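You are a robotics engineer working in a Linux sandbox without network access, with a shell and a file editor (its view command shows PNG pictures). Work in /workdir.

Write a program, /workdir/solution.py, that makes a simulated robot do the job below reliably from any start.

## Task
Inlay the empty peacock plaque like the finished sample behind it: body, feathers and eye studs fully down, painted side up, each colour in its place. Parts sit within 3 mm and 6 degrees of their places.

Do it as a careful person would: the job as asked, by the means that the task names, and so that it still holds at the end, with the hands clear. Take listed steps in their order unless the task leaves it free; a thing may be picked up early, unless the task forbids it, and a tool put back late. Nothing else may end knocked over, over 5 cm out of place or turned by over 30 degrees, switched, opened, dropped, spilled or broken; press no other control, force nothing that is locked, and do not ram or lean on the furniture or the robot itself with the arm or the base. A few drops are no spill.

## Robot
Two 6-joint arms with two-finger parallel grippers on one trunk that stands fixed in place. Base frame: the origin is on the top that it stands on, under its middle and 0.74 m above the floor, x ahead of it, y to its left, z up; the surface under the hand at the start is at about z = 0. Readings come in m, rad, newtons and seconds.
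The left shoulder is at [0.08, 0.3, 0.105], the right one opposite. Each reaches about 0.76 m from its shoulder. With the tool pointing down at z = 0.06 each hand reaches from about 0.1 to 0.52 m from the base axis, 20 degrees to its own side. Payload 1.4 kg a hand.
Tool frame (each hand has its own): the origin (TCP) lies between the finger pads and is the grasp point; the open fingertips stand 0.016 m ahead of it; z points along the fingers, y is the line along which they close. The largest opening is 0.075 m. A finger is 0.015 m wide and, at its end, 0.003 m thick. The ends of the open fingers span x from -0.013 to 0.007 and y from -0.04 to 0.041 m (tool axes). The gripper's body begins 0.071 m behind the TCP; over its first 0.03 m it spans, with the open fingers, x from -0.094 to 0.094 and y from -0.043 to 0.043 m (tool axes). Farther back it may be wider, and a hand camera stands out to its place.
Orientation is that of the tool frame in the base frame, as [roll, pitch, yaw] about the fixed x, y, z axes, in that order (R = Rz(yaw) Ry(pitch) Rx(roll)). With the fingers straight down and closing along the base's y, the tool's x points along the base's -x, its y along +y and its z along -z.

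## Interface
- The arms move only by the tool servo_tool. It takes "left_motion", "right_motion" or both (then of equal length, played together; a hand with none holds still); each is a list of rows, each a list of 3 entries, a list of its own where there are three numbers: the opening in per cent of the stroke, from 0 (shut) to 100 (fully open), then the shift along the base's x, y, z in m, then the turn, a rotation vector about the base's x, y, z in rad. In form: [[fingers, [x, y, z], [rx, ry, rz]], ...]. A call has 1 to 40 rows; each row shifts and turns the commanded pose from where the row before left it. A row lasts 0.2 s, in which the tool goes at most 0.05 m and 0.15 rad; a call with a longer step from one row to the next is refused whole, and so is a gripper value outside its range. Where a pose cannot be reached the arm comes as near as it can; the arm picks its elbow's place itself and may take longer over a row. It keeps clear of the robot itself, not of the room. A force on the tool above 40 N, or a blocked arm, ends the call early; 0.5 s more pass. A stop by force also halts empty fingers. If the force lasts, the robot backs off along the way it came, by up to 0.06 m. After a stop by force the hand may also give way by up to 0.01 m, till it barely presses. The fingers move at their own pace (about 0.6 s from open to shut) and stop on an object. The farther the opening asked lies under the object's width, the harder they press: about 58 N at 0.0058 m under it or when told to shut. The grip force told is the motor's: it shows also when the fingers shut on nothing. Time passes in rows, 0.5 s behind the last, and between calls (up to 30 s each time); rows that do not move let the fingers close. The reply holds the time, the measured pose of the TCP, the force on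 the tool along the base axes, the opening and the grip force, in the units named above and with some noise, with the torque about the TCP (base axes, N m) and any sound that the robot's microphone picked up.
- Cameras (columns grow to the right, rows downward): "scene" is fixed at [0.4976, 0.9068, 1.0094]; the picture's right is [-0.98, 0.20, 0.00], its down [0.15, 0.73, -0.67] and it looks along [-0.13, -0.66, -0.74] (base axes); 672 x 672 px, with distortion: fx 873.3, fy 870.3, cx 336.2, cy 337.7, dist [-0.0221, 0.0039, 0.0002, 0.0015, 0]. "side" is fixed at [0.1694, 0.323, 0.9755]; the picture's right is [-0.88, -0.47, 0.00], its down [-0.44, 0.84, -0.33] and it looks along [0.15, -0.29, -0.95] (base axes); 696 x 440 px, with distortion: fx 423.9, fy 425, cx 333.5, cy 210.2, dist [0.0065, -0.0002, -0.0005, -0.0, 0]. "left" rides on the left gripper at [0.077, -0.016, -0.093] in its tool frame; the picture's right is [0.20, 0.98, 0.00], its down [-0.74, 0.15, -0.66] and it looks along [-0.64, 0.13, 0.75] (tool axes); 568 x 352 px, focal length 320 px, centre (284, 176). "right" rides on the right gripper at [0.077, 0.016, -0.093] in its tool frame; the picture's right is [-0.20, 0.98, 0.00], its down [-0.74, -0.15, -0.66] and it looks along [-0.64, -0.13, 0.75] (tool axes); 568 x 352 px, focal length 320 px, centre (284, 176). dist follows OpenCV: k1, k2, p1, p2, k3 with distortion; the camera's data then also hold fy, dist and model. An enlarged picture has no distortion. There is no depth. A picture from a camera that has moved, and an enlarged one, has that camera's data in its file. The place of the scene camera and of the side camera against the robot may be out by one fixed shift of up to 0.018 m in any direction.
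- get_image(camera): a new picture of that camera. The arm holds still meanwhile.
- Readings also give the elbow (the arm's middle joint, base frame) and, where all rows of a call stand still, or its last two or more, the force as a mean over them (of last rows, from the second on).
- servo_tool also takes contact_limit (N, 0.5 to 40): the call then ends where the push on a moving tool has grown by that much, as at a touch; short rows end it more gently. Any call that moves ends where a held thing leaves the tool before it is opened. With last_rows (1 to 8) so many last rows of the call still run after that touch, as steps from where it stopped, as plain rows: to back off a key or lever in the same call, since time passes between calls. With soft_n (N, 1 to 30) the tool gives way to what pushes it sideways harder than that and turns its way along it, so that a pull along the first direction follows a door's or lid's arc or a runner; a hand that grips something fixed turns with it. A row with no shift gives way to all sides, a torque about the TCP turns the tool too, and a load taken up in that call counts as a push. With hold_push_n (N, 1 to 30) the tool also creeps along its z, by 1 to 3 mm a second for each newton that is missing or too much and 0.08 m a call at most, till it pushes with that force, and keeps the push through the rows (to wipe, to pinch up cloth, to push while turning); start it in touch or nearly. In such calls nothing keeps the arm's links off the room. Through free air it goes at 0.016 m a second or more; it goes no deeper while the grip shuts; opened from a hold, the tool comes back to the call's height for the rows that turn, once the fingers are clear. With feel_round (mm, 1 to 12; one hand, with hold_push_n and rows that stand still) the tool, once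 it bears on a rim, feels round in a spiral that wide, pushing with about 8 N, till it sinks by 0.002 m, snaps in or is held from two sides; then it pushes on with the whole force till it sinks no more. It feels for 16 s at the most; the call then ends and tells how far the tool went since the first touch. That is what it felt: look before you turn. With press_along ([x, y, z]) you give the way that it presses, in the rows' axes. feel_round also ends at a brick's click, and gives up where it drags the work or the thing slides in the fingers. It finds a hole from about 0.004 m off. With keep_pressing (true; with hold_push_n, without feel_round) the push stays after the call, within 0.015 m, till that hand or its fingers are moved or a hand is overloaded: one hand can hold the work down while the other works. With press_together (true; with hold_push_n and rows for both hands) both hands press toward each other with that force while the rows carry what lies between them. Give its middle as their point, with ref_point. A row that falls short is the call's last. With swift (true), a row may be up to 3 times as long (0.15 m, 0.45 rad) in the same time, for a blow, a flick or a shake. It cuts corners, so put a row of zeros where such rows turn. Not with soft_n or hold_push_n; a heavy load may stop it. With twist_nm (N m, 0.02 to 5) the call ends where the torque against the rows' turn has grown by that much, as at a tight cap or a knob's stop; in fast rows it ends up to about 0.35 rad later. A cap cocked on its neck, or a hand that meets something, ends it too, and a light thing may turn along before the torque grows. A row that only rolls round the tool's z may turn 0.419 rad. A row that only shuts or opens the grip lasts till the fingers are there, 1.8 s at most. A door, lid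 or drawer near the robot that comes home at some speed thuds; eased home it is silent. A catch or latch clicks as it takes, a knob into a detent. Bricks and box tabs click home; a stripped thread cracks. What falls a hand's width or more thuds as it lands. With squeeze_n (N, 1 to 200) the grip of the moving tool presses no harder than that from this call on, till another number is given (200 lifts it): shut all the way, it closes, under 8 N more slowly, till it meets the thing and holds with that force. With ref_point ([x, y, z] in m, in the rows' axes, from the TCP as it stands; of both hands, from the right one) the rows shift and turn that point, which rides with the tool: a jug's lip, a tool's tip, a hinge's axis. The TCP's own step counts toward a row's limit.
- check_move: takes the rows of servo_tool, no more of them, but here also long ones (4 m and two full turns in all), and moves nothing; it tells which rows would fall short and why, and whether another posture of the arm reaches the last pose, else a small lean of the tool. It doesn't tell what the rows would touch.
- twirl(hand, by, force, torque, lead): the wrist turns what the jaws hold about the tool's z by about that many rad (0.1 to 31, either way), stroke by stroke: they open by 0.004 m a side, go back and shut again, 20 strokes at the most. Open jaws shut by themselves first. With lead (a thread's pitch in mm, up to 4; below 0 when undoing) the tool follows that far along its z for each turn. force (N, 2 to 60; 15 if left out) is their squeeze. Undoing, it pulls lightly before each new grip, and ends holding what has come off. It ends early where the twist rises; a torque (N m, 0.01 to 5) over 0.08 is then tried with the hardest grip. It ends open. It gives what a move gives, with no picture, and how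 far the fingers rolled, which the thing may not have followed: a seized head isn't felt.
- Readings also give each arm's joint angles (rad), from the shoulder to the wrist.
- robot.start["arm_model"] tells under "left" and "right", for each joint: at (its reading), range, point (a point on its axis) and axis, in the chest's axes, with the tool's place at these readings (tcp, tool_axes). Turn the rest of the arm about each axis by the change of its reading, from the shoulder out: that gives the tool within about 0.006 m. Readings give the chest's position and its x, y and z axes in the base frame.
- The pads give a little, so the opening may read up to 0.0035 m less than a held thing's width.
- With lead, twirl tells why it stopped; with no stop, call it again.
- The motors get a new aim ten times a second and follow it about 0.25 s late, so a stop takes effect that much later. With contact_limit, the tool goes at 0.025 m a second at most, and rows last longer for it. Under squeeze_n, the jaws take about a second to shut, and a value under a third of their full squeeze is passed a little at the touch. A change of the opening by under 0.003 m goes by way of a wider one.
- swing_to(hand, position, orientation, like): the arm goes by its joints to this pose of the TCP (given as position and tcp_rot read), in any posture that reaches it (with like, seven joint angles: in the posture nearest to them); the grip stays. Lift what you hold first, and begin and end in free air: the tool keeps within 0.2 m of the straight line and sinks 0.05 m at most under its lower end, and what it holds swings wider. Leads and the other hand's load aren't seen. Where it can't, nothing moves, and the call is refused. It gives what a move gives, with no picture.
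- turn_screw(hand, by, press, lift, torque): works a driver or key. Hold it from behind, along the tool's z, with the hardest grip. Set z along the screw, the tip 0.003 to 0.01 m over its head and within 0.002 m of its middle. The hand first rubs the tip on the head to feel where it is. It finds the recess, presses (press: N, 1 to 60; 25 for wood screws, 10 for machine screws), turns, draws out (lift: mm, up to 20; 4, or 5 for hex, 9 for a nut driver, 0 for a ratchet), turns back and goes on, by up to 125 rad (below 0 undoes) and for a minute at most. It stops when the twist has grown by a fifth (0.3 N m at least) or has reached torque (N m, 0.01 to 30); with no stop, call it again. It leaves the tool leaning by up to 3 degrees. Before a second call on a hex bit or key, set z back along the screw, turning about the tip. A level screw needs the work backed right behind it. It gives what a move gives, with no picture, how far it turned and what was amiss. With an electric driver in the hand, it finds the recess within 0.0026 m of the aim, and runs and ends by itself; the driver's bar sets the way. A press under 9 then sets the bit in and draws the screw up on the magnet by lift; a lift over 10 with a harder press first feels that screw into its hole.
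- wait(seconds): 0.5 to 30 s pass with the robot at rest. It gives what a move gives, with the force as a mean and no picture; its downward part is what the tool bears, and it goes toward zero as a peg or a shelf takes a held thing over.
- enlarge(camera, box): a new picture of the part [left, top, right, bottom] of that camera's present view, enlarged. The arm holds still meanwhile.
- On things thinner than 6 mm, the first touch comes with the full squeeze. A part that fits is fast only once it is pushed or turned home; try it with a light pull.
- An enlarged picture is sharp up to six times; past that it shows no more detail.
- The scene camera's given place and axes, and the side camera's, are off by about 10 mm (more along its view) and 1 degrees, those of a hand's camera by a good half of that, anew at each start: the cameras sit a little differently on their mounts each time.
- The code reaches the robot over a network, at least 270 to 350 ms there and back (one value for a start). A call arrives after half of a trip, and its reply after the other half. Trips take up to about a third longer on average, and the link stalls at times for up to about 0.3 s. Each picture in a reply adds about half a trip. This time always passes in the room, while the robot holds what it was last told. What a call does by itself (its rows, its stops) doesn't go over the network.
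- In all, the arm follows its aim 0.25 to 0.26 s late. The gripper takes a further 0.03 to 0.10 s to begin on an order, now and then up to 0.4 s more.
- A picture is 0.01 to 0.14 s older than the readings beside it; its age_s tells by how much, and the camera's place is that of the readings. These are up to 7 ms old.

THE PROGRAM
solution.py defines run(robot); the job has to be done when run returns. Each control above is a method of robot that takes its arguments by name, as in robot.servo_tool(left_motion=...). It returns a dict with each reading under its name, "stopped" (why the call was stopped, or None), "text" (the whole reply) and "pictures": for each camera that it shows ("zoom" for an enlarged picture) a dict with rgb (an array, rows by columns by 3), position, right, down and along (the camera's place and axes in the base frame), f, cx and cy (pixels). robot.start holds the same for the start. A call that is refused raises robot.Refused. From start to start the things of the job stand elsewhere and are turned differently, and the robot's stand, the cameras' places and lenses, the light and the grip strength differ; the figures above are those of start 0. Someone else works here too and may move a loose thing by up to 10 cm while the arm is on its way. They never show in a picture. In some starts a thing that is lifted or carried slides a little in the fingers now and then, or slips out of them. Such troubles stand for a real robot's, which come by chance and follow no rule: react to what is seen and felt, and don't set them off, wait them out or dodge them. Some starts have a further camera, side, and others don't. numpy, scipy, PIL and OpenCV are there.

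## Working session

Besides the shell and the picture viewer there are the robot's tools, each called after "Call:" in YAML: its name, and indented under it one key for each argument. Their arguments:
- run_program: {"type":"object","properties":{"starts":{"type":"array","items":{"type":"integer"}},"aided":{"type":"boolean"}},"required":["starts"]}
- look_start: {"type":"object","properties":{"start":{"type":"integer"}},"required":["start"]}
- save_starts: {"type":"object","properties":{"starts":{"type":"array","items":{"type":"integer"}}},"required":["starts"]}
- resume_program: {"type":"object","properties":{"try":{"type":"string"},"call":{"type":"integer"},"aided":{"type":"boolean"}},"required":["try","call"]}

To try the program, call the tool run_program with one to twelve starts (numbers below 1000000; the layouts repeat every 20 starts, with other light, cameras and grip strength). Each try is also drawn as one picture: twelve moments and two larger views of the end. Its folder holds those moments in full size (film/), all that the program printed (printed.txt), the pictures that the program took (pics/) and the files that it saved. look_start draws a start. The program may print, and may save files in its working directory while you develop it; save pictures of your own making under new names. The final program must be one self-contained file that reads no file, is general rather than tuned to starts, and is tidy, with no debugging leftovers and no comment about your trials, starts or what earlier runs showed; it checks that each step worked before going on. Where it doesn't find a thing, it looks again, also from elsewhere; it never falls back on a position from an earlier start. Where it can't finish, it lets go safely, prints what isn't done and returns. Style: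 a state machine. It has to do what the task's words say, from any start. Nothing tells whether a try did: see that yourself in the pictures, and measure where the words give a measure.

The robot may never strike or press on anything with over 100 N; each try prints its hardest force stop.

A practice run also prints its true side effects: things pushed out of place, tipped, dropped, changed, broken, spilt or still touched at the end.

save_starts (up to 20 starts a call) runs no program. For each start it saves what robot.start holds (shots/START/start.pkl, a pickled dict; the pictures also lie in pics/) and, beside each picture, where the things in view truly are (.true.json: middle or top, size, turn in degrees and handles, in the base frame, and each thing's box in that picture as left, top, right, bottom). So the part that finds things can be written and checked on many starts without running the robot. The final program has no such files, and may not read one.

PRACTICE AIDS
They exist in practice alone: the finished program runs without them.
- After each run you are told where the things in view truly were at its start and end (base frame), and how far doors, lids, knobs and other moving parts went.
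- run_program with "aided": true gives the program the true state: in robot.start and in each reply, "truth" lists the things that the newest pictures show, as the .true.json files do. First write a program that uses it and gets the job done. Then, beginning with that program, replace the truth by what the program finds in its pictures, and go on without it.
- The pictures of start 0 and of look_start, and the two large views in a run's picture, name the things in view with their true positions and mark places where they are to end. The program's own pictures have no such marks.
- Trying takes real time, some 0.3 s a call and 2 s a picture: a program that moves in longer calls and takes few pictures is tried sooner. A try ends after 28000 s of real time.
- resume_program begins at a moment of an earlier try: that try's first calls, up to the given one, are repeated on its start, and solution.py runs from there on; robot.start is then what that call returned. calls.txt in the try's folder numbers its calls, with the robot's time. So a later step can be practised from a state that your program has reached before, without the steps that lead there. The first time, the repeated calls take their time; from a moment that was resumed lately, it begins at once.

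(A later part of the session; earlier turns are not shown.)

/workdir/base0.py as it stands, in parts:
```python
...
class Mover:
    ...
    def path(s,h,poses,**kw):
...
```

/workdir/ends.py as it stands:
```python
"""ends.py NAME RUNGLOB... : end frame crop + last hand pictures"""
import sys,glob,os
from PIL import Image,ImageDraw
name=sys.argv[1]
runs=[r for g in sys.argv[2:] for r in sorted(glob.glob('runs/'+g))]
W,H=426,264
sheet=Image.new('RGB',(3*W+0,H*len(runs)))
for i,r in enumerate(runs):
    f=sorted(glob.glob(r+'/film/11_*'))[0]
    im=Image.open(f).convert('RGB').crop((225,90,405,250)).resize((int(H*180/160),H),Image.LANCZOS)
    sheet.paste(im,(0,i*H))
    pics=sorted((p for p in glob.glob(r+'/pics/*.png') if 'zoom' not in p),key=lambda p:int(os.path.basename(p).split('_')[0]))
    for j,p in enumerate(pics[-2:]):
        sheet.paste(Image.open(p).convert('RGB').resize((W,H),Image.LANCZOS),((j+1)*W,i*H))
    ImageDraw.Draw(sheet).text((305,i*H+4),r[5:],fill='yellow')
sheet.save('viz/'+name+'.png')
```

Call:
run_program:
  starts: [370,371,372,373,374,375,376,377,378,379]

```text
start 370: the program ran to its end; ended at 1088 s after 469 calls; force stops 0; side effects: none; picture: runs/039_start370/film.png
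truly, at the start (base frame, m): peacock body middle [0.572, -0.246, 0.01], turned -11.0 degrees; tail feather middle [0.557, 0.226, 0.01], turned 33.0 degrees; eye stud middle [0.476, -0.239, 0.016], turned -59.0 degrees; tail feather middle [0.337, -0.307, 0.01], turned -172.0 degrees; eye stud middle [0.446, -0.327, 0.016], turned -86.0 degrees; tail feather middle [0.135, 0.131, 0.01], turned -30.0 degrees; eye stud middle [0.431, -0.249, 0.016], turned 69.0 degrees; tail feather middle [0.223, -0.27, 0.01], turned 158.0 degrees; eye stud middle [0.398, -0.465, 0.016], turned -89.0 degrees; tail feather middle [0.451, 0.229, 0.01], turned 34.0 degrees; eye stud middle [0.15, -0.266, 0.016], turned -123.0 degrees; tail feather middle [0.348, 0.229, 0.01], turned 26.0 degrees; eye stud middle [0.319, -0.43, 0.016], turned -15.0 degrees; lotus petal middle [0.413, 0.433, 0.053], turned -90.0 degrees; lotus petal middle [0.293, 0.399, 0.053], turned -90.0 degrees; petal rack middle [0.347, 0.475, 0.014], turned -90.0 degrees
truly, at the end (base frame, m): peacock body middle [0.31, -0.02, 0.03], turned -90.0 degrees; tail feather middle [0.333, 0.079, 0.03], turned -10.0 degrees; eye stud middle [0.392, -0.103, 0.036], turned -75.0 degrees; tail feather middle [0.384, 0.055, 0.03], turned -42.0 degrees; eye stud middle [0.392, 0.064, 0.036], turned 21.0 degrees; tail feather middle [0.383, -0.094, 0.03], turned -138.0 degrees; eye stud middle [0.425, 0.012, 0.036], turned 160.0 degrees; tail feather middle [0.413, -0.047, 0.03], turned -106.0 degrees; eye stud middle [0.425, -0.051, 0.036], turned -135.0 degrees; tail feather middle [0.413, 0.009, 0.03], turned -74.0 degrees; eye stud middle [0.335, 0.092, 0.036], turned -149.0 degrees; tail feather middle [0.334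, -0.118, 0.03], turned -170.0 degrees; eye stud middle [0.336, -0.131, 0.036], turned 40.0 degrees; lotus petal middle [0.293, 0.399, 0.053], turned -90.0 degrees; lotus petal middle [0.293, 0.475, 0.053], turned -90.0 degrees; lotus petal middle [0.293, 0.551, 0.053], turned -90.0 degrees

start 371: the program ran to its end; ended at 1074 s after 449 calls; force stops 0; side effects: none; picture: runs/039_start371/film.png
truly, at the start (base frame, m): peacock body middle [0.513, -0.173, 0.01], turned -103.0 degrees; tail feather middle [0.532, 0.281, 0.01], turned 1.0 degrees; eye stud middle [0.413, -0.196, 0.016], turned -94.0 degrees; tail feather middle [0.336, -0.182, 0.01], turned -163.0 degrees; eye stud middle [0.386, -0.34, 0.016], turned -112.0 degrees; tail feather middle [0.186, 0.332, 0.01], turned -36.0 degrees; eye stud middle [0.439, -0.126, 0.016], turned -97.0 degrees; tail feather middle [0.198, -0.183, 0.01], turned 174.0 degrees; eye stud middle [0.422, -0.234, 0.016], turned -101.0 degrees; tail feather middle [0.394, 0.36, 0.01], turned 3.0 degrees; eye stud middle [0.257, -0.202, 0.016], turned -75.0 degrees; tail feather middle [0.29, 0.33, 0.01], turned -18.0 degrees; eye stud middle [0.423, -0.292, 0.016], turned -54.0 degrees; lotus petal middle [0.293, 0.499, 0.053], turned -90.0 degrees; empty peacock plaque middle [0.364, 0.08, 0.02], turned -90.0 degrees; lotus petal middle [0.413, 0.533, 0.053], turned -90.0 degrees
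truly, at the end (base frame, m): peacock body middle [0.31, 0.08, 0.03], turned -90.0 degrees; tail feather middle [0.413, 0.051, 0.03], turned -106.0 degrees; eye stud middle [0.335, 0.19, 0.036], turned -22.0 degrees; tail feather middle [0.333, -0.02, 0.03], turned -170.0 degrees; eye stud middle [0.392, 0.163, 0.036], turned 41.0 degrees; tail feather middle [0.413, 0.107, 0.03], turned -74.0 degrees; eye stud middle [0.426, 0.11, 0.036], turned -93.0 degrees; tail feather middle [0.333, 0.178, 0.03], turned -10.0 degrees; eye stud middle [0.425, 0.048, 0.036], turned -16.0 degrees; tail feather middle [0.384, 0.005, 0.03], turned -138.0 degrees; eye stud middle [0.392, -0.004, 0.036], turned 44.0 degrees; tail feather middle [0.384, 0.154, 0.03], turned -42.0 degrees; eye stud middle [0.335, -0.032, 0.036], turned 28.0 degrees; lotus petal middle [0.293, 0.499, 0.053], turned -90.0 degrees; lotus petal middle [0.293, 0.575, 0.053], turned -90.0 degrees; lotus petal middle [0.413, 0.533, 0.053], turned -90.0 degrees
the yellow part is not where it was

start 372: the program ran to its end; ended at 1086 s after 471 calls; force stops 0; side effects: none; picture: runs/039_start372/film.png
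truly, at the start (base frame, m): peacock body middle [0.46, -0.172, 0.01], turned -108.0 degrees; tail feather middle [0.524, 0.384, 0.01], turned -86.0 degrees; eye stud middle [0.601, -0.143, 0.016], turned -87.0 degrees; tail feather middle [0.357, -0.172, 0.01], turned 178.0 degrees; eye stud middle [0.286, -0.251, 0.016], turned -112.0 degrees; tail feather middle [0.186, 0.339, 0.01], turned 31.0 degrees; eye stud middle [0.361, -0.255, 0.016], turned -57.0 degrees; tail feather middle [0.267, -0.174, 0.01], turned -149.0 degrees; eye stud middle [0.52, -0.334, 0.016], turned -126.0 degrees; tail feather middle [0.434, 0.36, 0.01], turned -9.0 degrees; eye stud middle [0.274, -0.338, 0.016], turned -59.0 degrees; tail feather middle [0.33, 0.361, 0.01], turned -12.0 degrees; eye stud middle [0.435, -0.261, 0.016], turned -122.0 degrees; lotus petal middle [0.293, 0.499, 0.053], turned -90.0 degrees; empty peacock plaque middle [0.364, 0.08, 0.02], turned -90.0 degrees; plaque jig middle [0.364, 0.08, 0.009], turned -90.0 degrees
truly, at the end (base frame, m): peacock body middle [0.31, 0.081, 0.03], turned -90.0 degrees; tail feather middle [0.335, 0.18, 0.03], turned -10.0 degrees; eye stud middle [0.337, 0.193, 0.036], turned 7.0 degrees; tail feather middle [0.334, -0.018, 0.03], turned -170.0 degrees; eye stud middle [0.426, 0.05, 0.036], turned 36.0 degrees; tail feather middle [0.413, 0.109, 0.03], turned -73.0 degrees; eye stud middle [0.425, 0.112, 0.036], turned 125.0 degrees; tail feather middle [0.414, 0.053, 0.03], turned -106.0 degrees; eye stud middle [0.393, 0.165, 0.036], turned 98.0 degrees; tail feather middle [0.384, 0.007, 0.03], turned -138.0 degrees; eye stud middle [0.392, -0.002, 0.036], turned 103.0 degrees; tail feather middle [0.385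, 0.156, 0.03], turned -42.0 degrees; eye stud middle [0.336, -0.03, 0.036], turned -82.0 degrees; lotus petal middle [0.293, 0.499, 0.053], turned -90.0 degrees; lotus petal middle [0.293, 0.575, 0.053], turned -90.0 degrees; lotus petal middle [0.413, 0.533, 0.053], turned -90.0 degrees
grip: the left arm fell short of a pose

start 373: the program ran to its end; ended at 1110 s after 465 calls; force stops 0; side effects: none; picture: runs/039_start373/film.png
truly, at the start (base frame, m): peacock body middle [0.591, -0.041, 0.01], turned -67.0 degrees; tail feather middle [0.561, 0.407, 0.01], turned -16.0 degrees; eye stud middle [0.564, -0.152, 0.016], turned 117.0 degrees; tail feather middle [0.383, -0.124, 0.01], turned 173.0 degrees; eye stud middle [0.337, -0.279, 0.016], turned 91.0 degrees; tail feather middle [0.265, 0.408, 0.01], turned 17.0 degrees; eye stud middle [0.455, -0.129, 0.016], turned -120.0 degrees; tail feather middle [0.198, -0.068, 0.01], turned -177.0 degrees; eye stud middle [0.502, -0.224, 0.016], turned -65.0 degrees; tail feather middle [0.431, 0.397, 0.01], turned -32.0 degrees; eye stud middle [0.204, -0.146, 0.016], turned -13.0 degrees; tail feather middle [0.346, 0.417, 0.01], turned 9.0 degrees; eye stud middle [0.295, -0.2, 0.016], turned -86.0 degrees; empty peacock plaque middle [0.364, 0.13, 0.02], turned -90.0 degrees; plaque jig middle [0.364, 0.13, 0.009], turned -90.0 degrees; finished sample middle [0.623, 0.179, 0.121], turned -98.0 degrees
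truly, at the end (base frame, m): peacock body middle [0.31, 0.131, 0.03], turned -90.0 degrees; tail feather middle [0.413, 0.104, 0.03], turned -106.0 degrees; eye stud middle [0.393, 0.047, 0.036], turned -83.0 degrees; tail feather middle [0.333, 0.032, 0.03], turned -170.0 degrees; eye stud middle [0.392, 0.215, 0.036], turned -165.0 degrees; tail feather middle [0.413, 0.158, 0.03], turned -73.0 degrees; eye stud middle [0.335, 0.019, 0.036], turned -115.0 degrees; tail feather middle [0.334, 0.23, 0.03], turned -10.0 degrees; eye stud middle [0.426, 0.1, 0.036], turned -69.0 degrees; tail feather middle [0.384, 0.056, 0.03], turned -138.0 degrees; eye stud middle [0.337, 0.243, 0.036], turned -116.0 degrees; tail feather middle [0.384, 0.206, 0.03], turned -42.0 degrees; eye stud middle [0.425, 0.162, 0.036], turned 129.0 degrees; lotus petal middle [0.293, 0.549, 0.053], turned -90.0 degrees; lotus petal middle [0.293, 0.625, 0.053], turned -90.0 degrees; lotus petal middle [0.413, 0.583, 0.053], turned -90.0 degrees

start 374: the program ran to its end; ended at 1034 s after 437 calls; force stops 0; side effects: none; picture: runs/039_start374/film.png
truly, at the start (base frame, m): peacock body middle [0.421, -0.257, 0.01], turned -166.0 degrees; tail feather middle [0.57, 0.153, 0.01], turned -54.0 degrees; eye stud middle [0.494, -0.354, 0.016], turned -120.0 degrees; tail feather middle [0.35, -0.309, 0.01], turned -178.0 degrees; eye stud middle [0.209, -0.369, 0.016], turned -114.0 degrees; tail feather middle [0.245, 0.285, 0.01], turned 154.0 degrees; eye stud middle [0.488, -0.297, 0.016], turned -120.0 degrees; tail feather middle [0.135, -0.188, 0.01], turned -167.0 degrees; eye stud middle [0.473, -0.462, 0.016], turned -96.0 degrees; tail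 feather middle [0.465, 0.257, 0.01], turned -13.0 degrees; eye stud middle [0.348, -0.424, 0.016], turned 141.0 degrees; tail feather middle [0.334, 0.25, 0.01], turned 21.0 degrees; eye stud middle [0.278, -0.309, 0.016], turned -82.0 degrees; lotus petal middle [0.413, 0.433, 0.053], turned -90.0 degrees; lotus petal middle [0.293, 0.399, 0.053], turned -90.0 degrees; petal rack middle [0.347, 0.475, 0.014], turned -90.0 degrees
truly, at the end (base frame, m): peacock body middle [0.309, -0.021, 0.03], turned -90.0 degrees; tail feather middle [0.334, 0.078, 0.03], turned -11.0 degrees; eye stud middle [0.391, -0.104, 0.036], turned -32.0 degrees; tail feather middle [0.333, -0.119, 0.03], turned -170.0 degrees; eye stud middle [0.392, 0.063, 0.036], turned -155.0 degrees; tail feather middle [0.413, 0.007, 0.03], turned -74.0 degrees; eye stud middle [0.335, -0.131, 0.036], turned -36.0 degrees; tail feather middle [0.413, -0.048, 0.03], turned -106.0 degrees; eye stud middle [0.424, -0.051, 0.036], turned 129.0 degrees; tail feather middle [0.383, -0.095, 0.03], turned -139.0 degrees; eye stud middle [0.337, 0.09, 0.036], turned -17.0 degrees; tail feather middle [0.384, 0.054, 0.03], turned -42.0 degrees; eye stud middle [0.425, 0.01, 0.036], turned -155.0 degrees; lotus petal middle [0.293, 0.399, 0.053], turned -90.0 degrees; lotus petal middle [0.293, 0.475, 0.053], turned -90.0 degrees; lotus petal middle [0.293, 0.551, 0.053], turned -90.0 degrees
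the purple part is not where it was

start 375: the program ran to its end; ended at 981 s after 424 calls; force stops 0; side effects: none; picture: runs/039_start375/film.png
truly, at the start (base frame, m): peacock body middle [0.395, -0.281, 0.01], turned -87.0 degrees; tail feather middle [0.544, 0.218, 0.01], turned 15.0 degrees; eye stud middle [0.49, -0.355, 0.016], turned 148.0 degrees; tail feather middle [0.294, -0.288, 0.01], turned -24.0 degrees; eye stud middle [0.275, -0.381, 0.016], turned 3.0 degrees; tail feather middle [0.129, 0.153, 0.01], turned -27.0 degrees; eye stud middle [0.315, -0.381, 0.016], turned -115.0 degrees; tail feather middle [0.13, -0.172, 0.01], turned -164.0 degrees; eye stud middle [0.44, -0.419, 0.016], turned -85.0 degrees; tail feather middle [0.373, 0.284, 0.01], turned -38.0 degrees; eye stud middle [0.201, -0.364, 0.016], turned -121.0 degrees; tail feather middle [0.225, 0.247, 0.01], turned -142.0 degrees; eye stud middle [0.323, -0.431, 0.016], turned -74.0 degrees; lotus petal middle [0.363, 0.433, 0.053], turned -90.0 degrees; lotus petal middle [0.243, 0.399, 0.053], turned -90.0 degrees; petal rack middle [0.297, 0.475, 0.014], turned -90.0 degrees
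truly, at the end (base frame, m): peacock body middle [0.26, -0.019, 0.03], turned -90.0 degrees; tail feather middle [0.284, 0.08, 0.03], turned -10.0 degrees; eye stud middle [0.287, 0.092, 0.036], turned -1.0 degrees; tail feather middle [0.283, -0.119, 0.03], turned -171.0 degrees; eye stud middle [0.342, 0.064, 0.036], turned -39.0 degrees; tail feather middle [0.364, 0.008, 0.03], turned -74.0 degrees; eye stud middle [0.376, 0.011, 0.036], turned 56.0 degrees; tail feather middle [0.362, -0.048, 0.03], turned -107.0 degrees; tail feather middle [0.333, -0.095, 0.03], turned -138.0 degrees; eye stud middle [0.341, -0.104, 0.036], turned -36.0 degrees; tail feather middle [0.333, 0.055, 0.03], turned -42.0 degrees; eye stud middle [0.285, -0.131, 0.036], turned -5.0 degrees; lotus petal middle [0.243, 0.399, 0.053], turned -90.0 degrees; lotus petal middle [0.243, 0.475, 0.053], turned -90.0 degrees; lotus petal middle [0.363, 0.433, 0.053], turned -90.0 degrees; lotus petal middle [0.243, 0.551, 0.053], turned -90.0 degrees
the blue part is not where it was
the blue part is not where it was

start 376: the program ran to its end; ended at 1117 s after 476 calls; force stops 0; side effects: none; picture: runs/039_start376/film.png
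truly, at the start (base frame, m): peacock body middle [0.596, -0.144, 0.01], turned -120.0 degrees; tail feather middle [0.476, 0.326, 0.01], turned -14.0 degrees; eye stud middle [0.493, -0.264, 0.016], turned -158.0 degrees; tail feather middle [0.342, -0.24, 0.01], turned -167.0 degrees; eye stud middle [0.256, -0.232, 0.016], turned -37.0 degrees; tail feather middle [0.177, 0.26, 0.01], turned -154.0 degrees; eye stud middle [0.504, -0.2, 0.016], turned 126.0 degrees; tail feather middle [0.144, -0.151, 0.01], turned -176.0 degrees; eye stud middle [0.399, -0.308, 0.016], turned 84.0 degrees; tail feather middle [0.397, 0.298, 0.01], turned -2.0 degrees; eye stud middle [0.296, -0.358, 0.016], turned -104.0 degrees; tail feather middle [0.283, 0.315, 0.01], turned 3.0 degrees; eye stud middle [0.486, -0.311, 0.016], turned -92.0 degrees; lotus petal middle [0.293, 0.449, 0.053], turned -90.0 degrees; lotus petal middle [0.413, 0.483, 0.053], turned -90.0 degrees; petal rack middle [0.347, 0.525, 0.014], turned -90.0 degrees
truly, at the end (base frame, m): peacock body middle [0.31, 0.03, 0.03], turned -90.0 degrees; tail feather middle [0.334, 0.13, 0.03], turned -10.0 degrees; eye stud middle [0.336, 0.142, 0.036], turned -91.0 degrees; tail feather middle [0.335, -0.068, 0.03], turned -169.0 degrees; eye stud middle [0.426, -0.001, 0.036], turned 100.0 degrees; tail feather middle [0.414, 0.058, 0.03], turned -74.0 degrees; eye stud middle [0.426, 0.062, 0.036], turned 160.0 degrees; tail feather middle [0.414, 0.003, 0.03], turned -106.0 degrees; eye stud middle [0.392, 0.116, 0.036], turned -149.0 degrees; tail feather middle [0.384, -0.044, 0.03], turned -138.0 degrees; eye stud middle [0.392, -0.053, 0.036], turned 45.0 degrees; tail feather middle [0.384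, 0.106, 0.03], turned -42.0 degrees; eye stud middle [0.337, -0.081, 0.036], turned -126.0 degrees; lotus petal middle [0.293, 0.449, 0.053], turned -90.0 degrees; lotus petal middle [0.293, 0.525, 0.053], turned -90.0 degrees; lotus petal middle [0.413, 0.483, 0.053], turned -90.0 degrees
grip: the part is not between the fingers

start 377: the program ran to its end; ended at 1142 s after 501 calls; force stops 0; side effects: none; picture: runs/039_start377/film.png
truly, at the start (base frame, m): peacock body middle [0.469, -0.161, 0.01], turned -136.0 degrees; tail feather middle [0.595, 0.3, 0.01], turned 174.0 degrees; eye stud middle [0.472, -0.246, 0.016], turned -116.0 degrees; tail feather middle [0.35, -0.168, 0.01], turned 162.0 degrees; eye stud middle [0.227, -0.245, 0.016], turned -115.0 degrees; tail feather middle [0.178, 0.317, 0.01], turned 32.0 degrees; eye stud middle [0.346, -0.3, 0.016], turned -122.0 degrees; tail feather middle [0.164, -0.069, 0.01], turned 177.0 degrees; eye stud middle [0.551, -0.277, 0.016], turned -81.0 degrees; tail feather middle [0.442, 0.364, 0.01], turned -4.0 degrees; eye stud middle [0.33, -0.357, 0.016], turned -59.0 degrees; tail feather middle [0.29, 0.327, 0.01], turned 18.0 degrees; eye stud middle [0.291, -0.28, 0.016], turned -24.0 degrees; lotus petal middle [0.293, 0.499, 0.053], turned -90.0 degrees; empty peacock plaque middle [0.364, 0.08, 0.02], turned -90.0 degrees; plaque jig middle [0.364, 0.08, 0.009], turned -90.0 degrees
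truly, at the end (base frame, m): peacock body middle [0.311, 0.081, 0.03], turned -90.0 degrees; tail feather middle [0.413, 0.053, 0.03], turned -106.0 degrees; eye stud middle [0.391, -0.003, 0.036], turned -180.0 degrees; tail feather middle [0.334, -0.019, 0.03], turned -170.0 degrees; eye stud middle [0.424, 0.05, 0.036], turned 158.0 degrees; tail feather middle [0.413, 0.108, 0.03], turned -74.0 degrees; eye stud middle [0.426, 0.111, 0.036], turned -77.0 degrees; tail feather middle [0.335, 0.18, 0.03], turned -10.0 degrees; eye stud middle [0.392, 0.164, 0.036], turned 132.0 degrees; tail feather middle [0.384, 0.007, 0.03], turned -138.0 degrees; eye stud middle [0.337, 0.191, 0.036], turned 65.0 degrees; tail feather middle [0.384, 0.155, 0.03], turned -42.0 degrees; eye stud middle [0.336, -0.03, 0.036], turned 16.0 degrees; lotus petal middle [0.293, 0.499, 0.053], turned -90.0 degrees; lotus petal middle [0.293, 0.575, 0.053], turned -90.0 degrees; lotus petal middle [0.413, 0.533, 0.053], turned -90.0 degrees

start 378: the program ran to its end; ended at 1048 s after 433 calls; force stops 0; side effects: none; picture: runs/039_start378/film.png
truly, at the start (base frame, m): peacock body middle [0.522, -0.243, 0.01], turned -87.0 degrees; tail feather middle [0.489, 0.243, 0.01], turned -11.0 degrees; eye stud middle [0.525, -0.37, 0.016], turned -115.0 degrees; tail feather middle [0.408, -0.276, 0.01], turned -179.0 degrees; eye stud middle [0.263, -0.442, 0.016], turned -100.0 degrees; tail feather middle [0.142, 0.17, 0.01], turned 18.0 degrees; eye stud middle [0.461, -0.335, 0.016], turned -71.0 degrees; tail feather middle [0.313, -0.313, 0.01], turned -175.0 degrees; eye stud middle [0.472, -0.424, 0.016], turned -77.0 degrees; tail feather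 middle [0.415, 0.284, 0.01], turned -12.0 degrees; eye stud middle [0.344, -0.426, 0.016], turned -113.0 degrees; tail feather middle [0.275, 0.273, 0.01], turned 8.0 degrees; eye stud middle [0.402, -0.389, 0.016], turned 153.0 degrees; lotus petal middle [0.413, 0.433, 0.053], turned -90.0 degrees; lotus petal middle [0.293, 0.399, 0.053], turned -90.0 degrees; petal rack middle [0.347, 0.475, 0.014], turned -90.0 degrees
truly, at the end (base frame, m): peacock body middle [0.31, -0.02, 0.03], turned -90.0 degrees; tail feather middle [0.412, -0.048, 0.03], turned -107.0 degrees; eye stud middle [0.391, -0.103, 0.036], turned -177.0 degrees; tail feather middle [0.333, -0.118, 0.03], turned -171.0 degrees; eye stud middle [0.424, -0.051, 0.036], turned -147.0 degrees; tail feather middle [0.413, 0.008, 0.03], turned -74.0 degrees; eye stud middle [0.424, 0.011, 0.036], turned -72.0 degrees; tail feather middle [0.334, 0.079, 0.03], turned -10.0 degrees; eye stud middle [0.393, 0.065, 0.036], turned -43.0 degrees; tail feather middle [0.383, -0.094, 0.03], turned -137.0 degrees; eye stud middle [0.337, 0.091, 0.036], turned -136.0 degrees; tail feather middle [0.384, 0.055, 0.03], turned -42.0 degrees; eye stud middle [0.335, -0.13, 0.036], turned -166.0 degrees; lotus petal middle [0.293, 0.399, 0.053], turned -90.0 degrees; lotus petal middle [0.293, 0.475, 0.053], turned -90.0 degrees; lotus petal middle [0.293, 0.551, 0.053], turned -90.0 degrees
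the green part is not where it was

start 379: the program ran to its end; ended at 1054 s after 455 calls; force stops 0; side effects: none; picture: runs/039_start379/film.png
truly, at the start (base frame, m): peacock body middle [0.547, 0.02, 0.01], turned -17.0 degrees; tail feather middle [0.575, 0.484, 0.01], turned 168.0 degrees; eye stud middle [0.6, -0.1, 0.016], turned -77.0 degrees; tail feather middle [0.354, -0.096, 0.01], turned -167.0 degrees; eye stud middle [0.207, -0.114, 0.016], turned -114.0 degrees; tail feather middle [0.208, 0.458, 0.01], turned -20.0 degrees; eye stud middle [0.433, -0.051, 0.016], turned -85.0 degrees; tail feather middle [0.182, 0.053, 0.01], turned -173.0 degrees; eye stud middle [0.403, -0.251, 0.016], turned -58.0 degrees; tail feather middle [0.424, 0.44, 0.01], turned -22.0 degrees; eye stud middle [0.124, -0.164, 0.016], turned -17.0 degrees; tail feather middle [0.325, 0.481, 0.01], turned 9.0 degrees; eye stud middle [0.428, -0.136, 0.016], turned -58.0 degrees; empty peacock plaque middle [0.364, 0.18, 0.02], turned -90.0 degrees; plaque jig middle [0.364, 0.18, 0.009], turned -90.0 degrees; finished sample middle [0.602, 0.257, 0.121], turned -95.0 degrees
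truly, at the end (base frame, m): peacock body middle [0.31, 0.181, 0.03], turned -90.0 degrees; tail feather middle [0.414, 0.154, 0.03], turned -106.0 degrees; eye stud middle [0.393, 0.096, 0.036], turned 54.0 degrees; tail feather middle [0.335, 0.082, 0.03], turned -170.0 degrees; eye stud middle [0.392, 0.266, 0.036], turned -157.0 degrees; tail feather middle [0.384, 0.106, 0.03], turned -137.0 degrees; eye stud middle [0.424, 0.213, 0.036], turned -100.0 degrees; tail feather middle [0.334, 0.28, 0.03], turned -10.0 degrees; eye stud middle [0.426, 0.15, 0.036], turned 107.0 degrees; tail feather middle [0.413, 0.209, 0.03], turned -74.0 degrees; eye stud middle [0.336, 0.292, 0.036], turned -46.0 degrees; tail feather middle [0.384, 0.256, 0.03], turned -42.0 degrees; eye stud middle [0.337, 0.07, 0.036], turned 71.0 degrees; lotus petal middle [0.293, 0.599, 0.053], turned -90.0 degrees; lotus petal middle [0.293, 0.675, 0.053], turned -90.0 degrees; lotus petal middle [0.413, 0.633, 0.053], turned -90.0 degrees
```

```bash
cd /workdir; cmp solution.py final_037.py && echo same; python3 ends.py f39a '039_start37[0-4]'; python3 ends.py f39b '039_start37[5-9]'; for s in 370 371 372 373 374 375 376 377 378 379; do echo "== $s"; cat runs/039_start$s/printed.txt; done
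```

```text
same
== 370
== 371
the yellow part is not where it was
== 372
grip: the left arm fell short of a pose
== 373
== 374
the purple part is not where it was
== 375
the blue part is not where it was
the blue part is not where it was
== 376
grip: the part is not between the fingers
== 377
== 378
the green part is not where it was
== 379
```

View /workdir/viz/f39a.png

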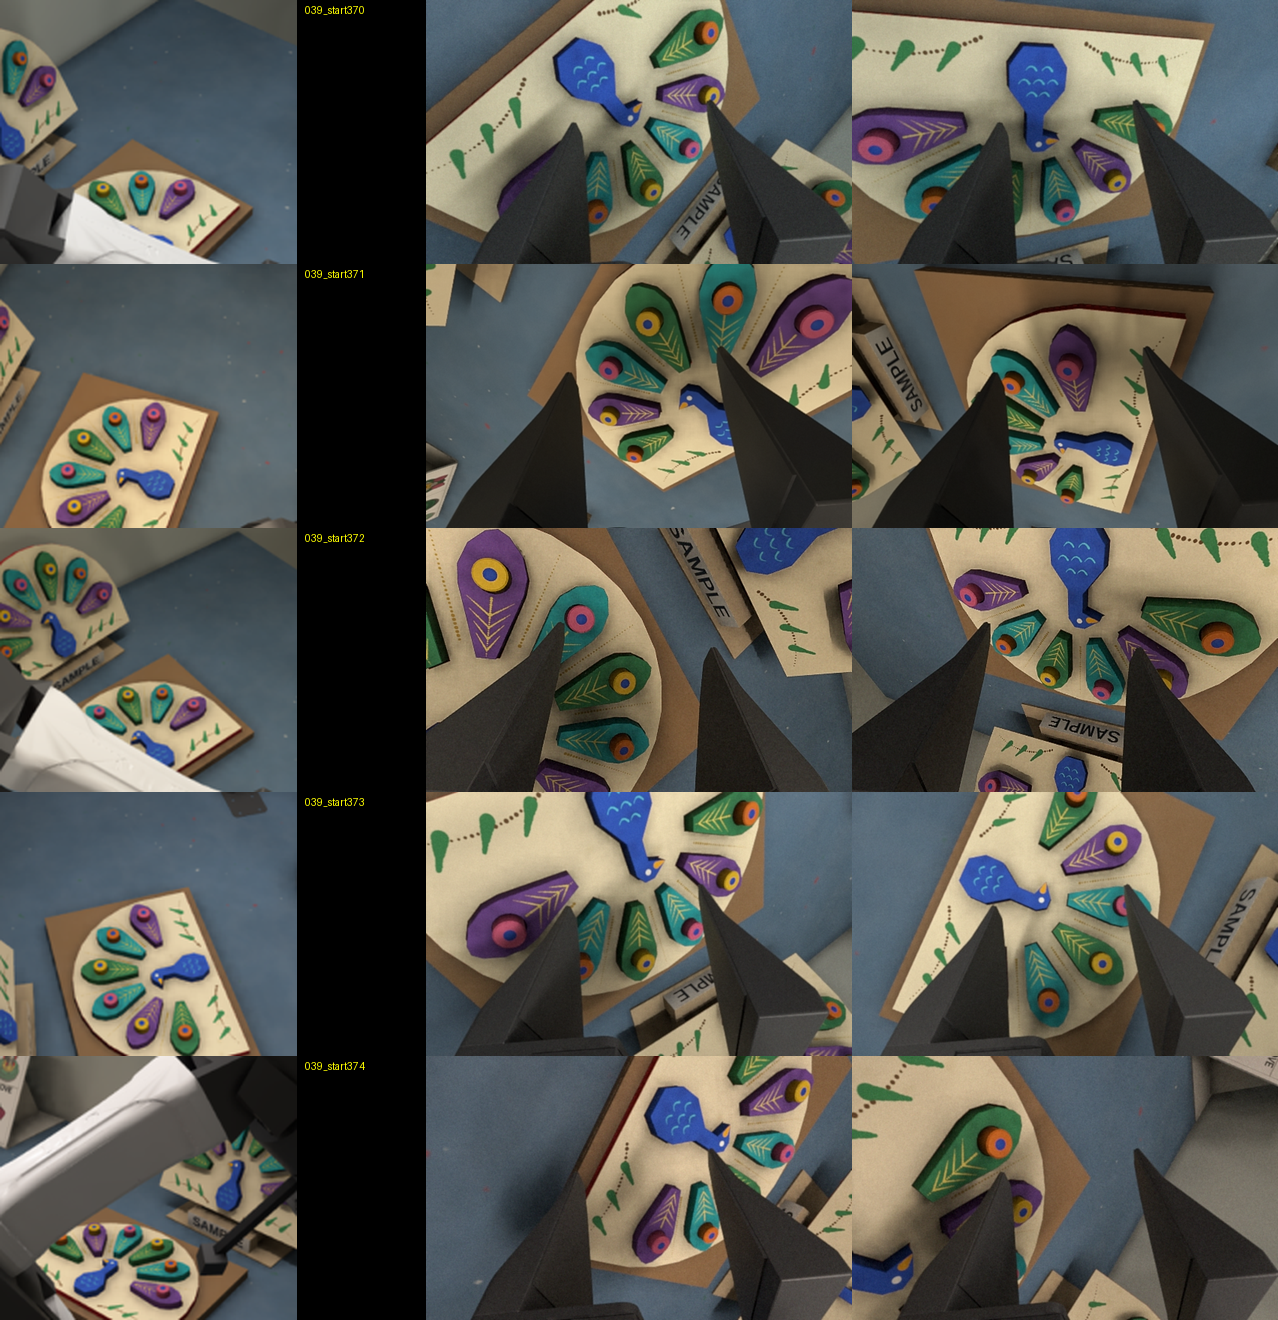

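View /workdir/viz/f39b.png

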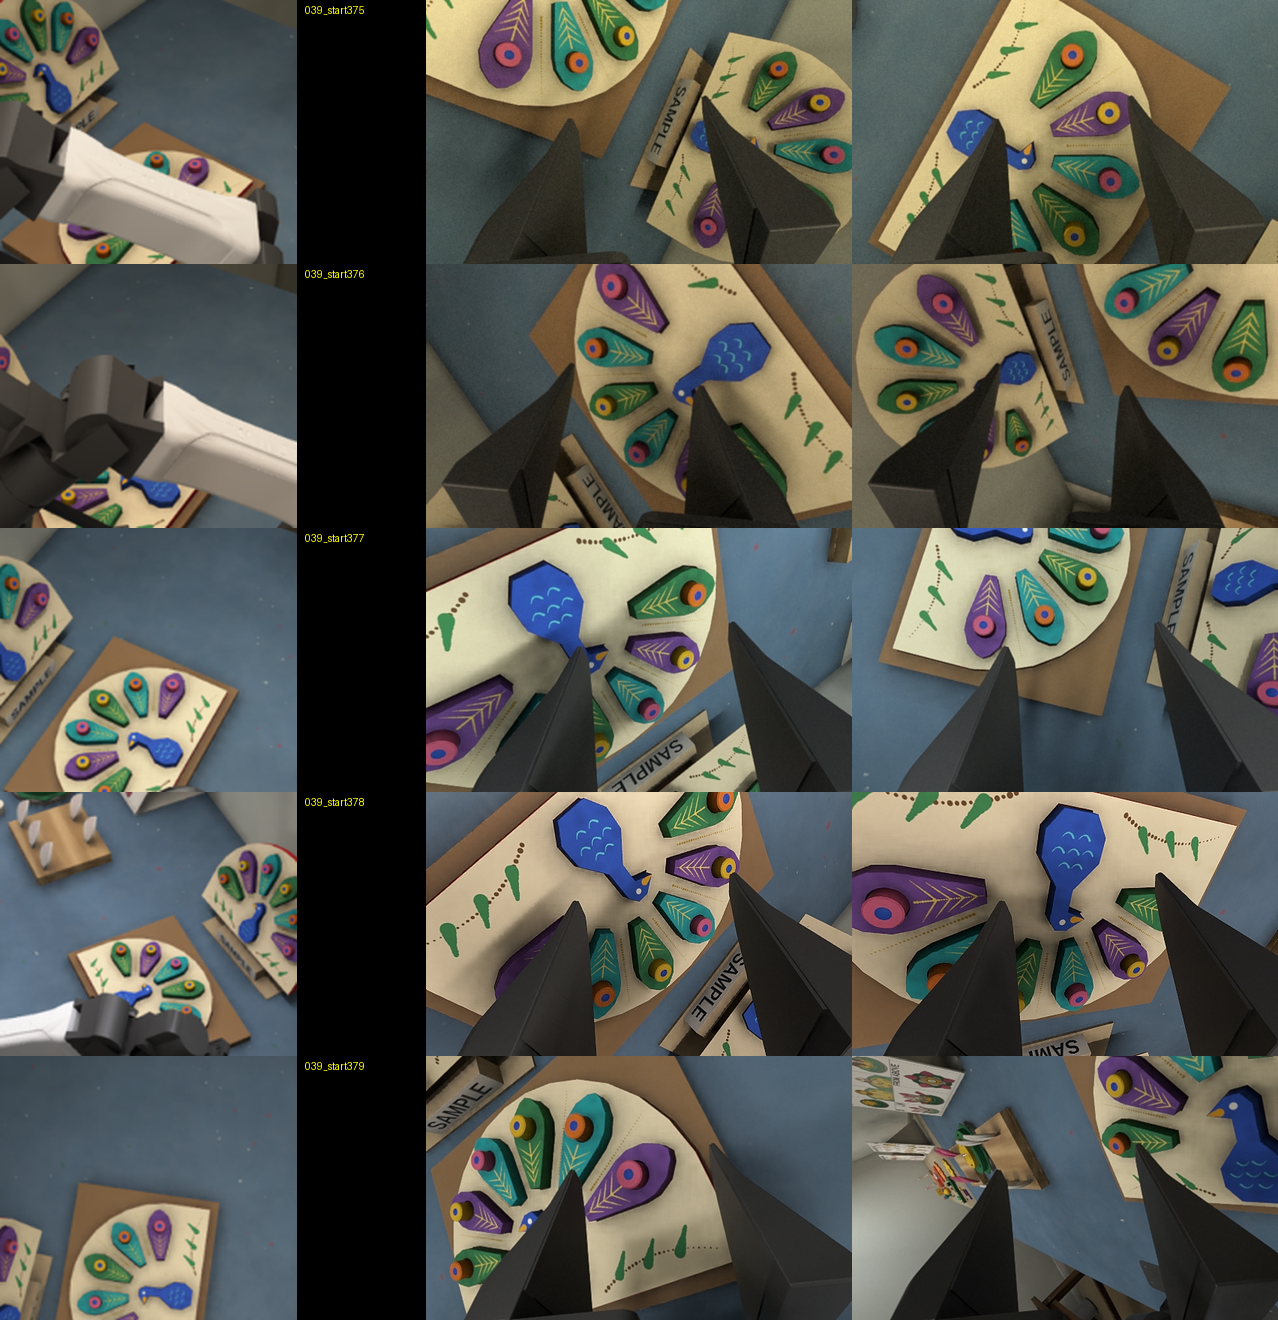

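```bash
cd /workdir && python3 - <<'EOF'
import glob,os,cv2,numpy as np
ims=[]
for p in sorted(glob.glob('runs/039_start376/pics/*.png')):
    n=int(os.path.basename(p).split('_')[0])
    if n>=70:
        im=cv2.resize(cv2.imread(p),(213,132),interpolation=cv2.INTER_AREA); cv2.putText(im,os.path.basename(p)[:-4],(2,12),0,.4,(0,255,255),1); ims.append(im)
while len(ims)%8: ims.append(0*ims[0])
cv2.imwrite('viz/g376a.png',np.vstack([np.hstack(ims[i:i+8]) for i in range(0,len(ims),8)]))
EOF
grep -n -i -E "open\(|pickle|truth|\.load|imread|imwrite|debug|TODO|trial|start [0-9]|earlier run|aided" solution.py; grep -n "^import\|^from" solution.py; sed -n 1,30p solution.py; wc -l solution.py; cmp solution.py runs/039_start379/solution.py && echo "solution.py is the file that was run"
```

```text
10:import copy
11:import math
12:from collections import Counter
13:from dataclasses import dataclass, replace
14:from enum import Enum, auto
15:from functools import cached_property
16:from itertools import product
18:import cv2
19:import numpy as np
20:from scipy.optimize import least_squares
21:from scipy.spatial.transform import Rotation
"""Inlay the peacock plaque like the finished sample behind it.

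The hand cameras do all the seeing. Known outlines are fitted to their pictures: first the
plaque and the fingers, which calibrates each arm, then the sample and the loose parts. Each
part is carried to its place (by way of the table where one grip cannot reach both ends),
lined up by sight, lowered, released and checked. `Job` at the end is the state machine.

Lengths are in metres, angles in radians, and poses are 4 x 4 matrices.
"""
import copy
import math
from collections import Counter
from dataclasses import dataclass, replace
from enum import Enum, auto
from functools import cached_property
from itertools import product

import cv2
import numpy as np
from scipy.optimize import least_squares
from scipy.spatial.transform import Rotation

MM = 1e-3
DEG = math.pi / 180
inv = np.linalg.inv
norm = np.linalg.norm


# ---------------------------------------------------------------------------------- poses

2262 solution.py
solution.py is the file that was run
```

View /workdir/viz/g376a.png

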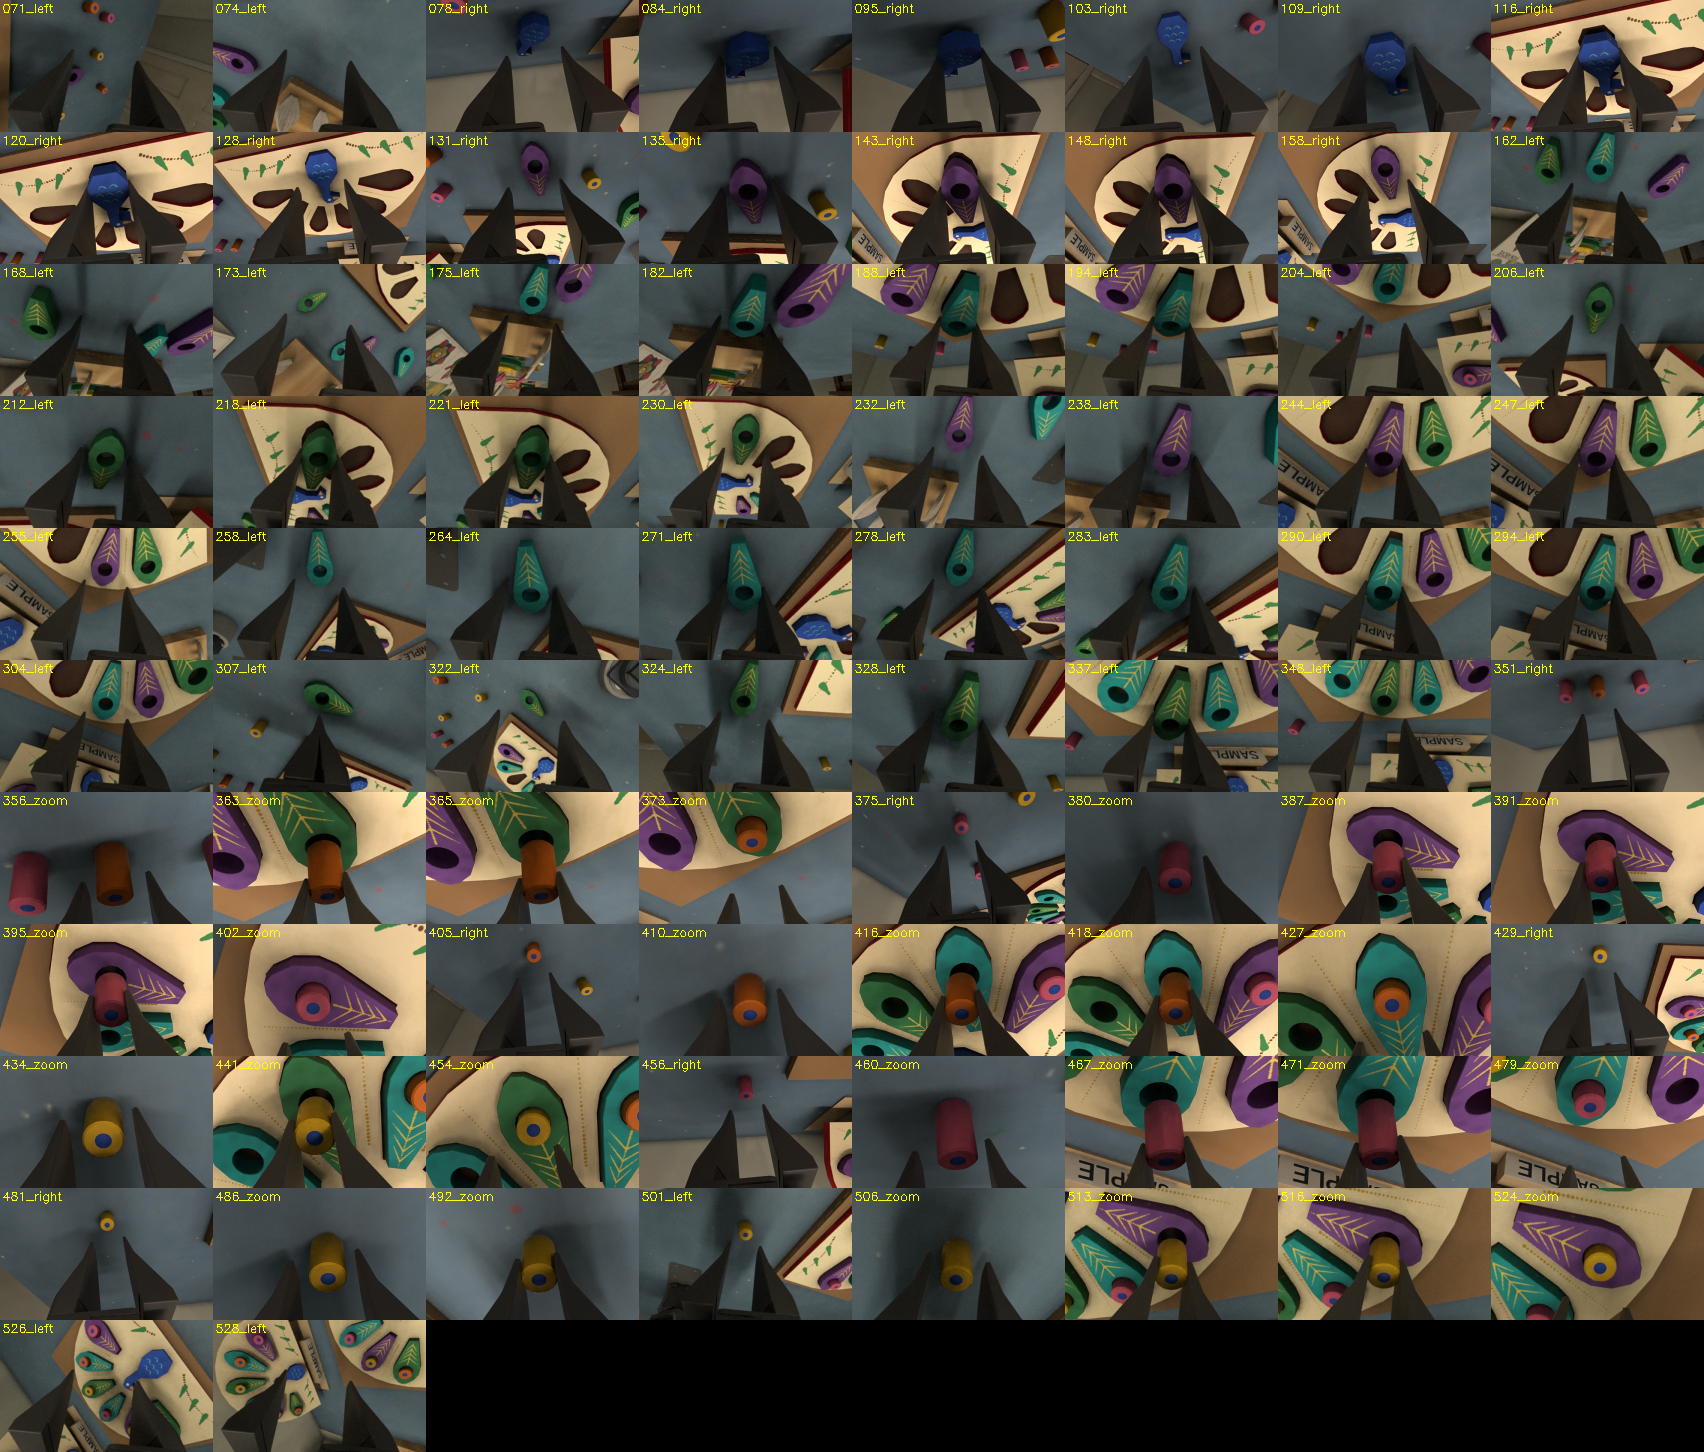

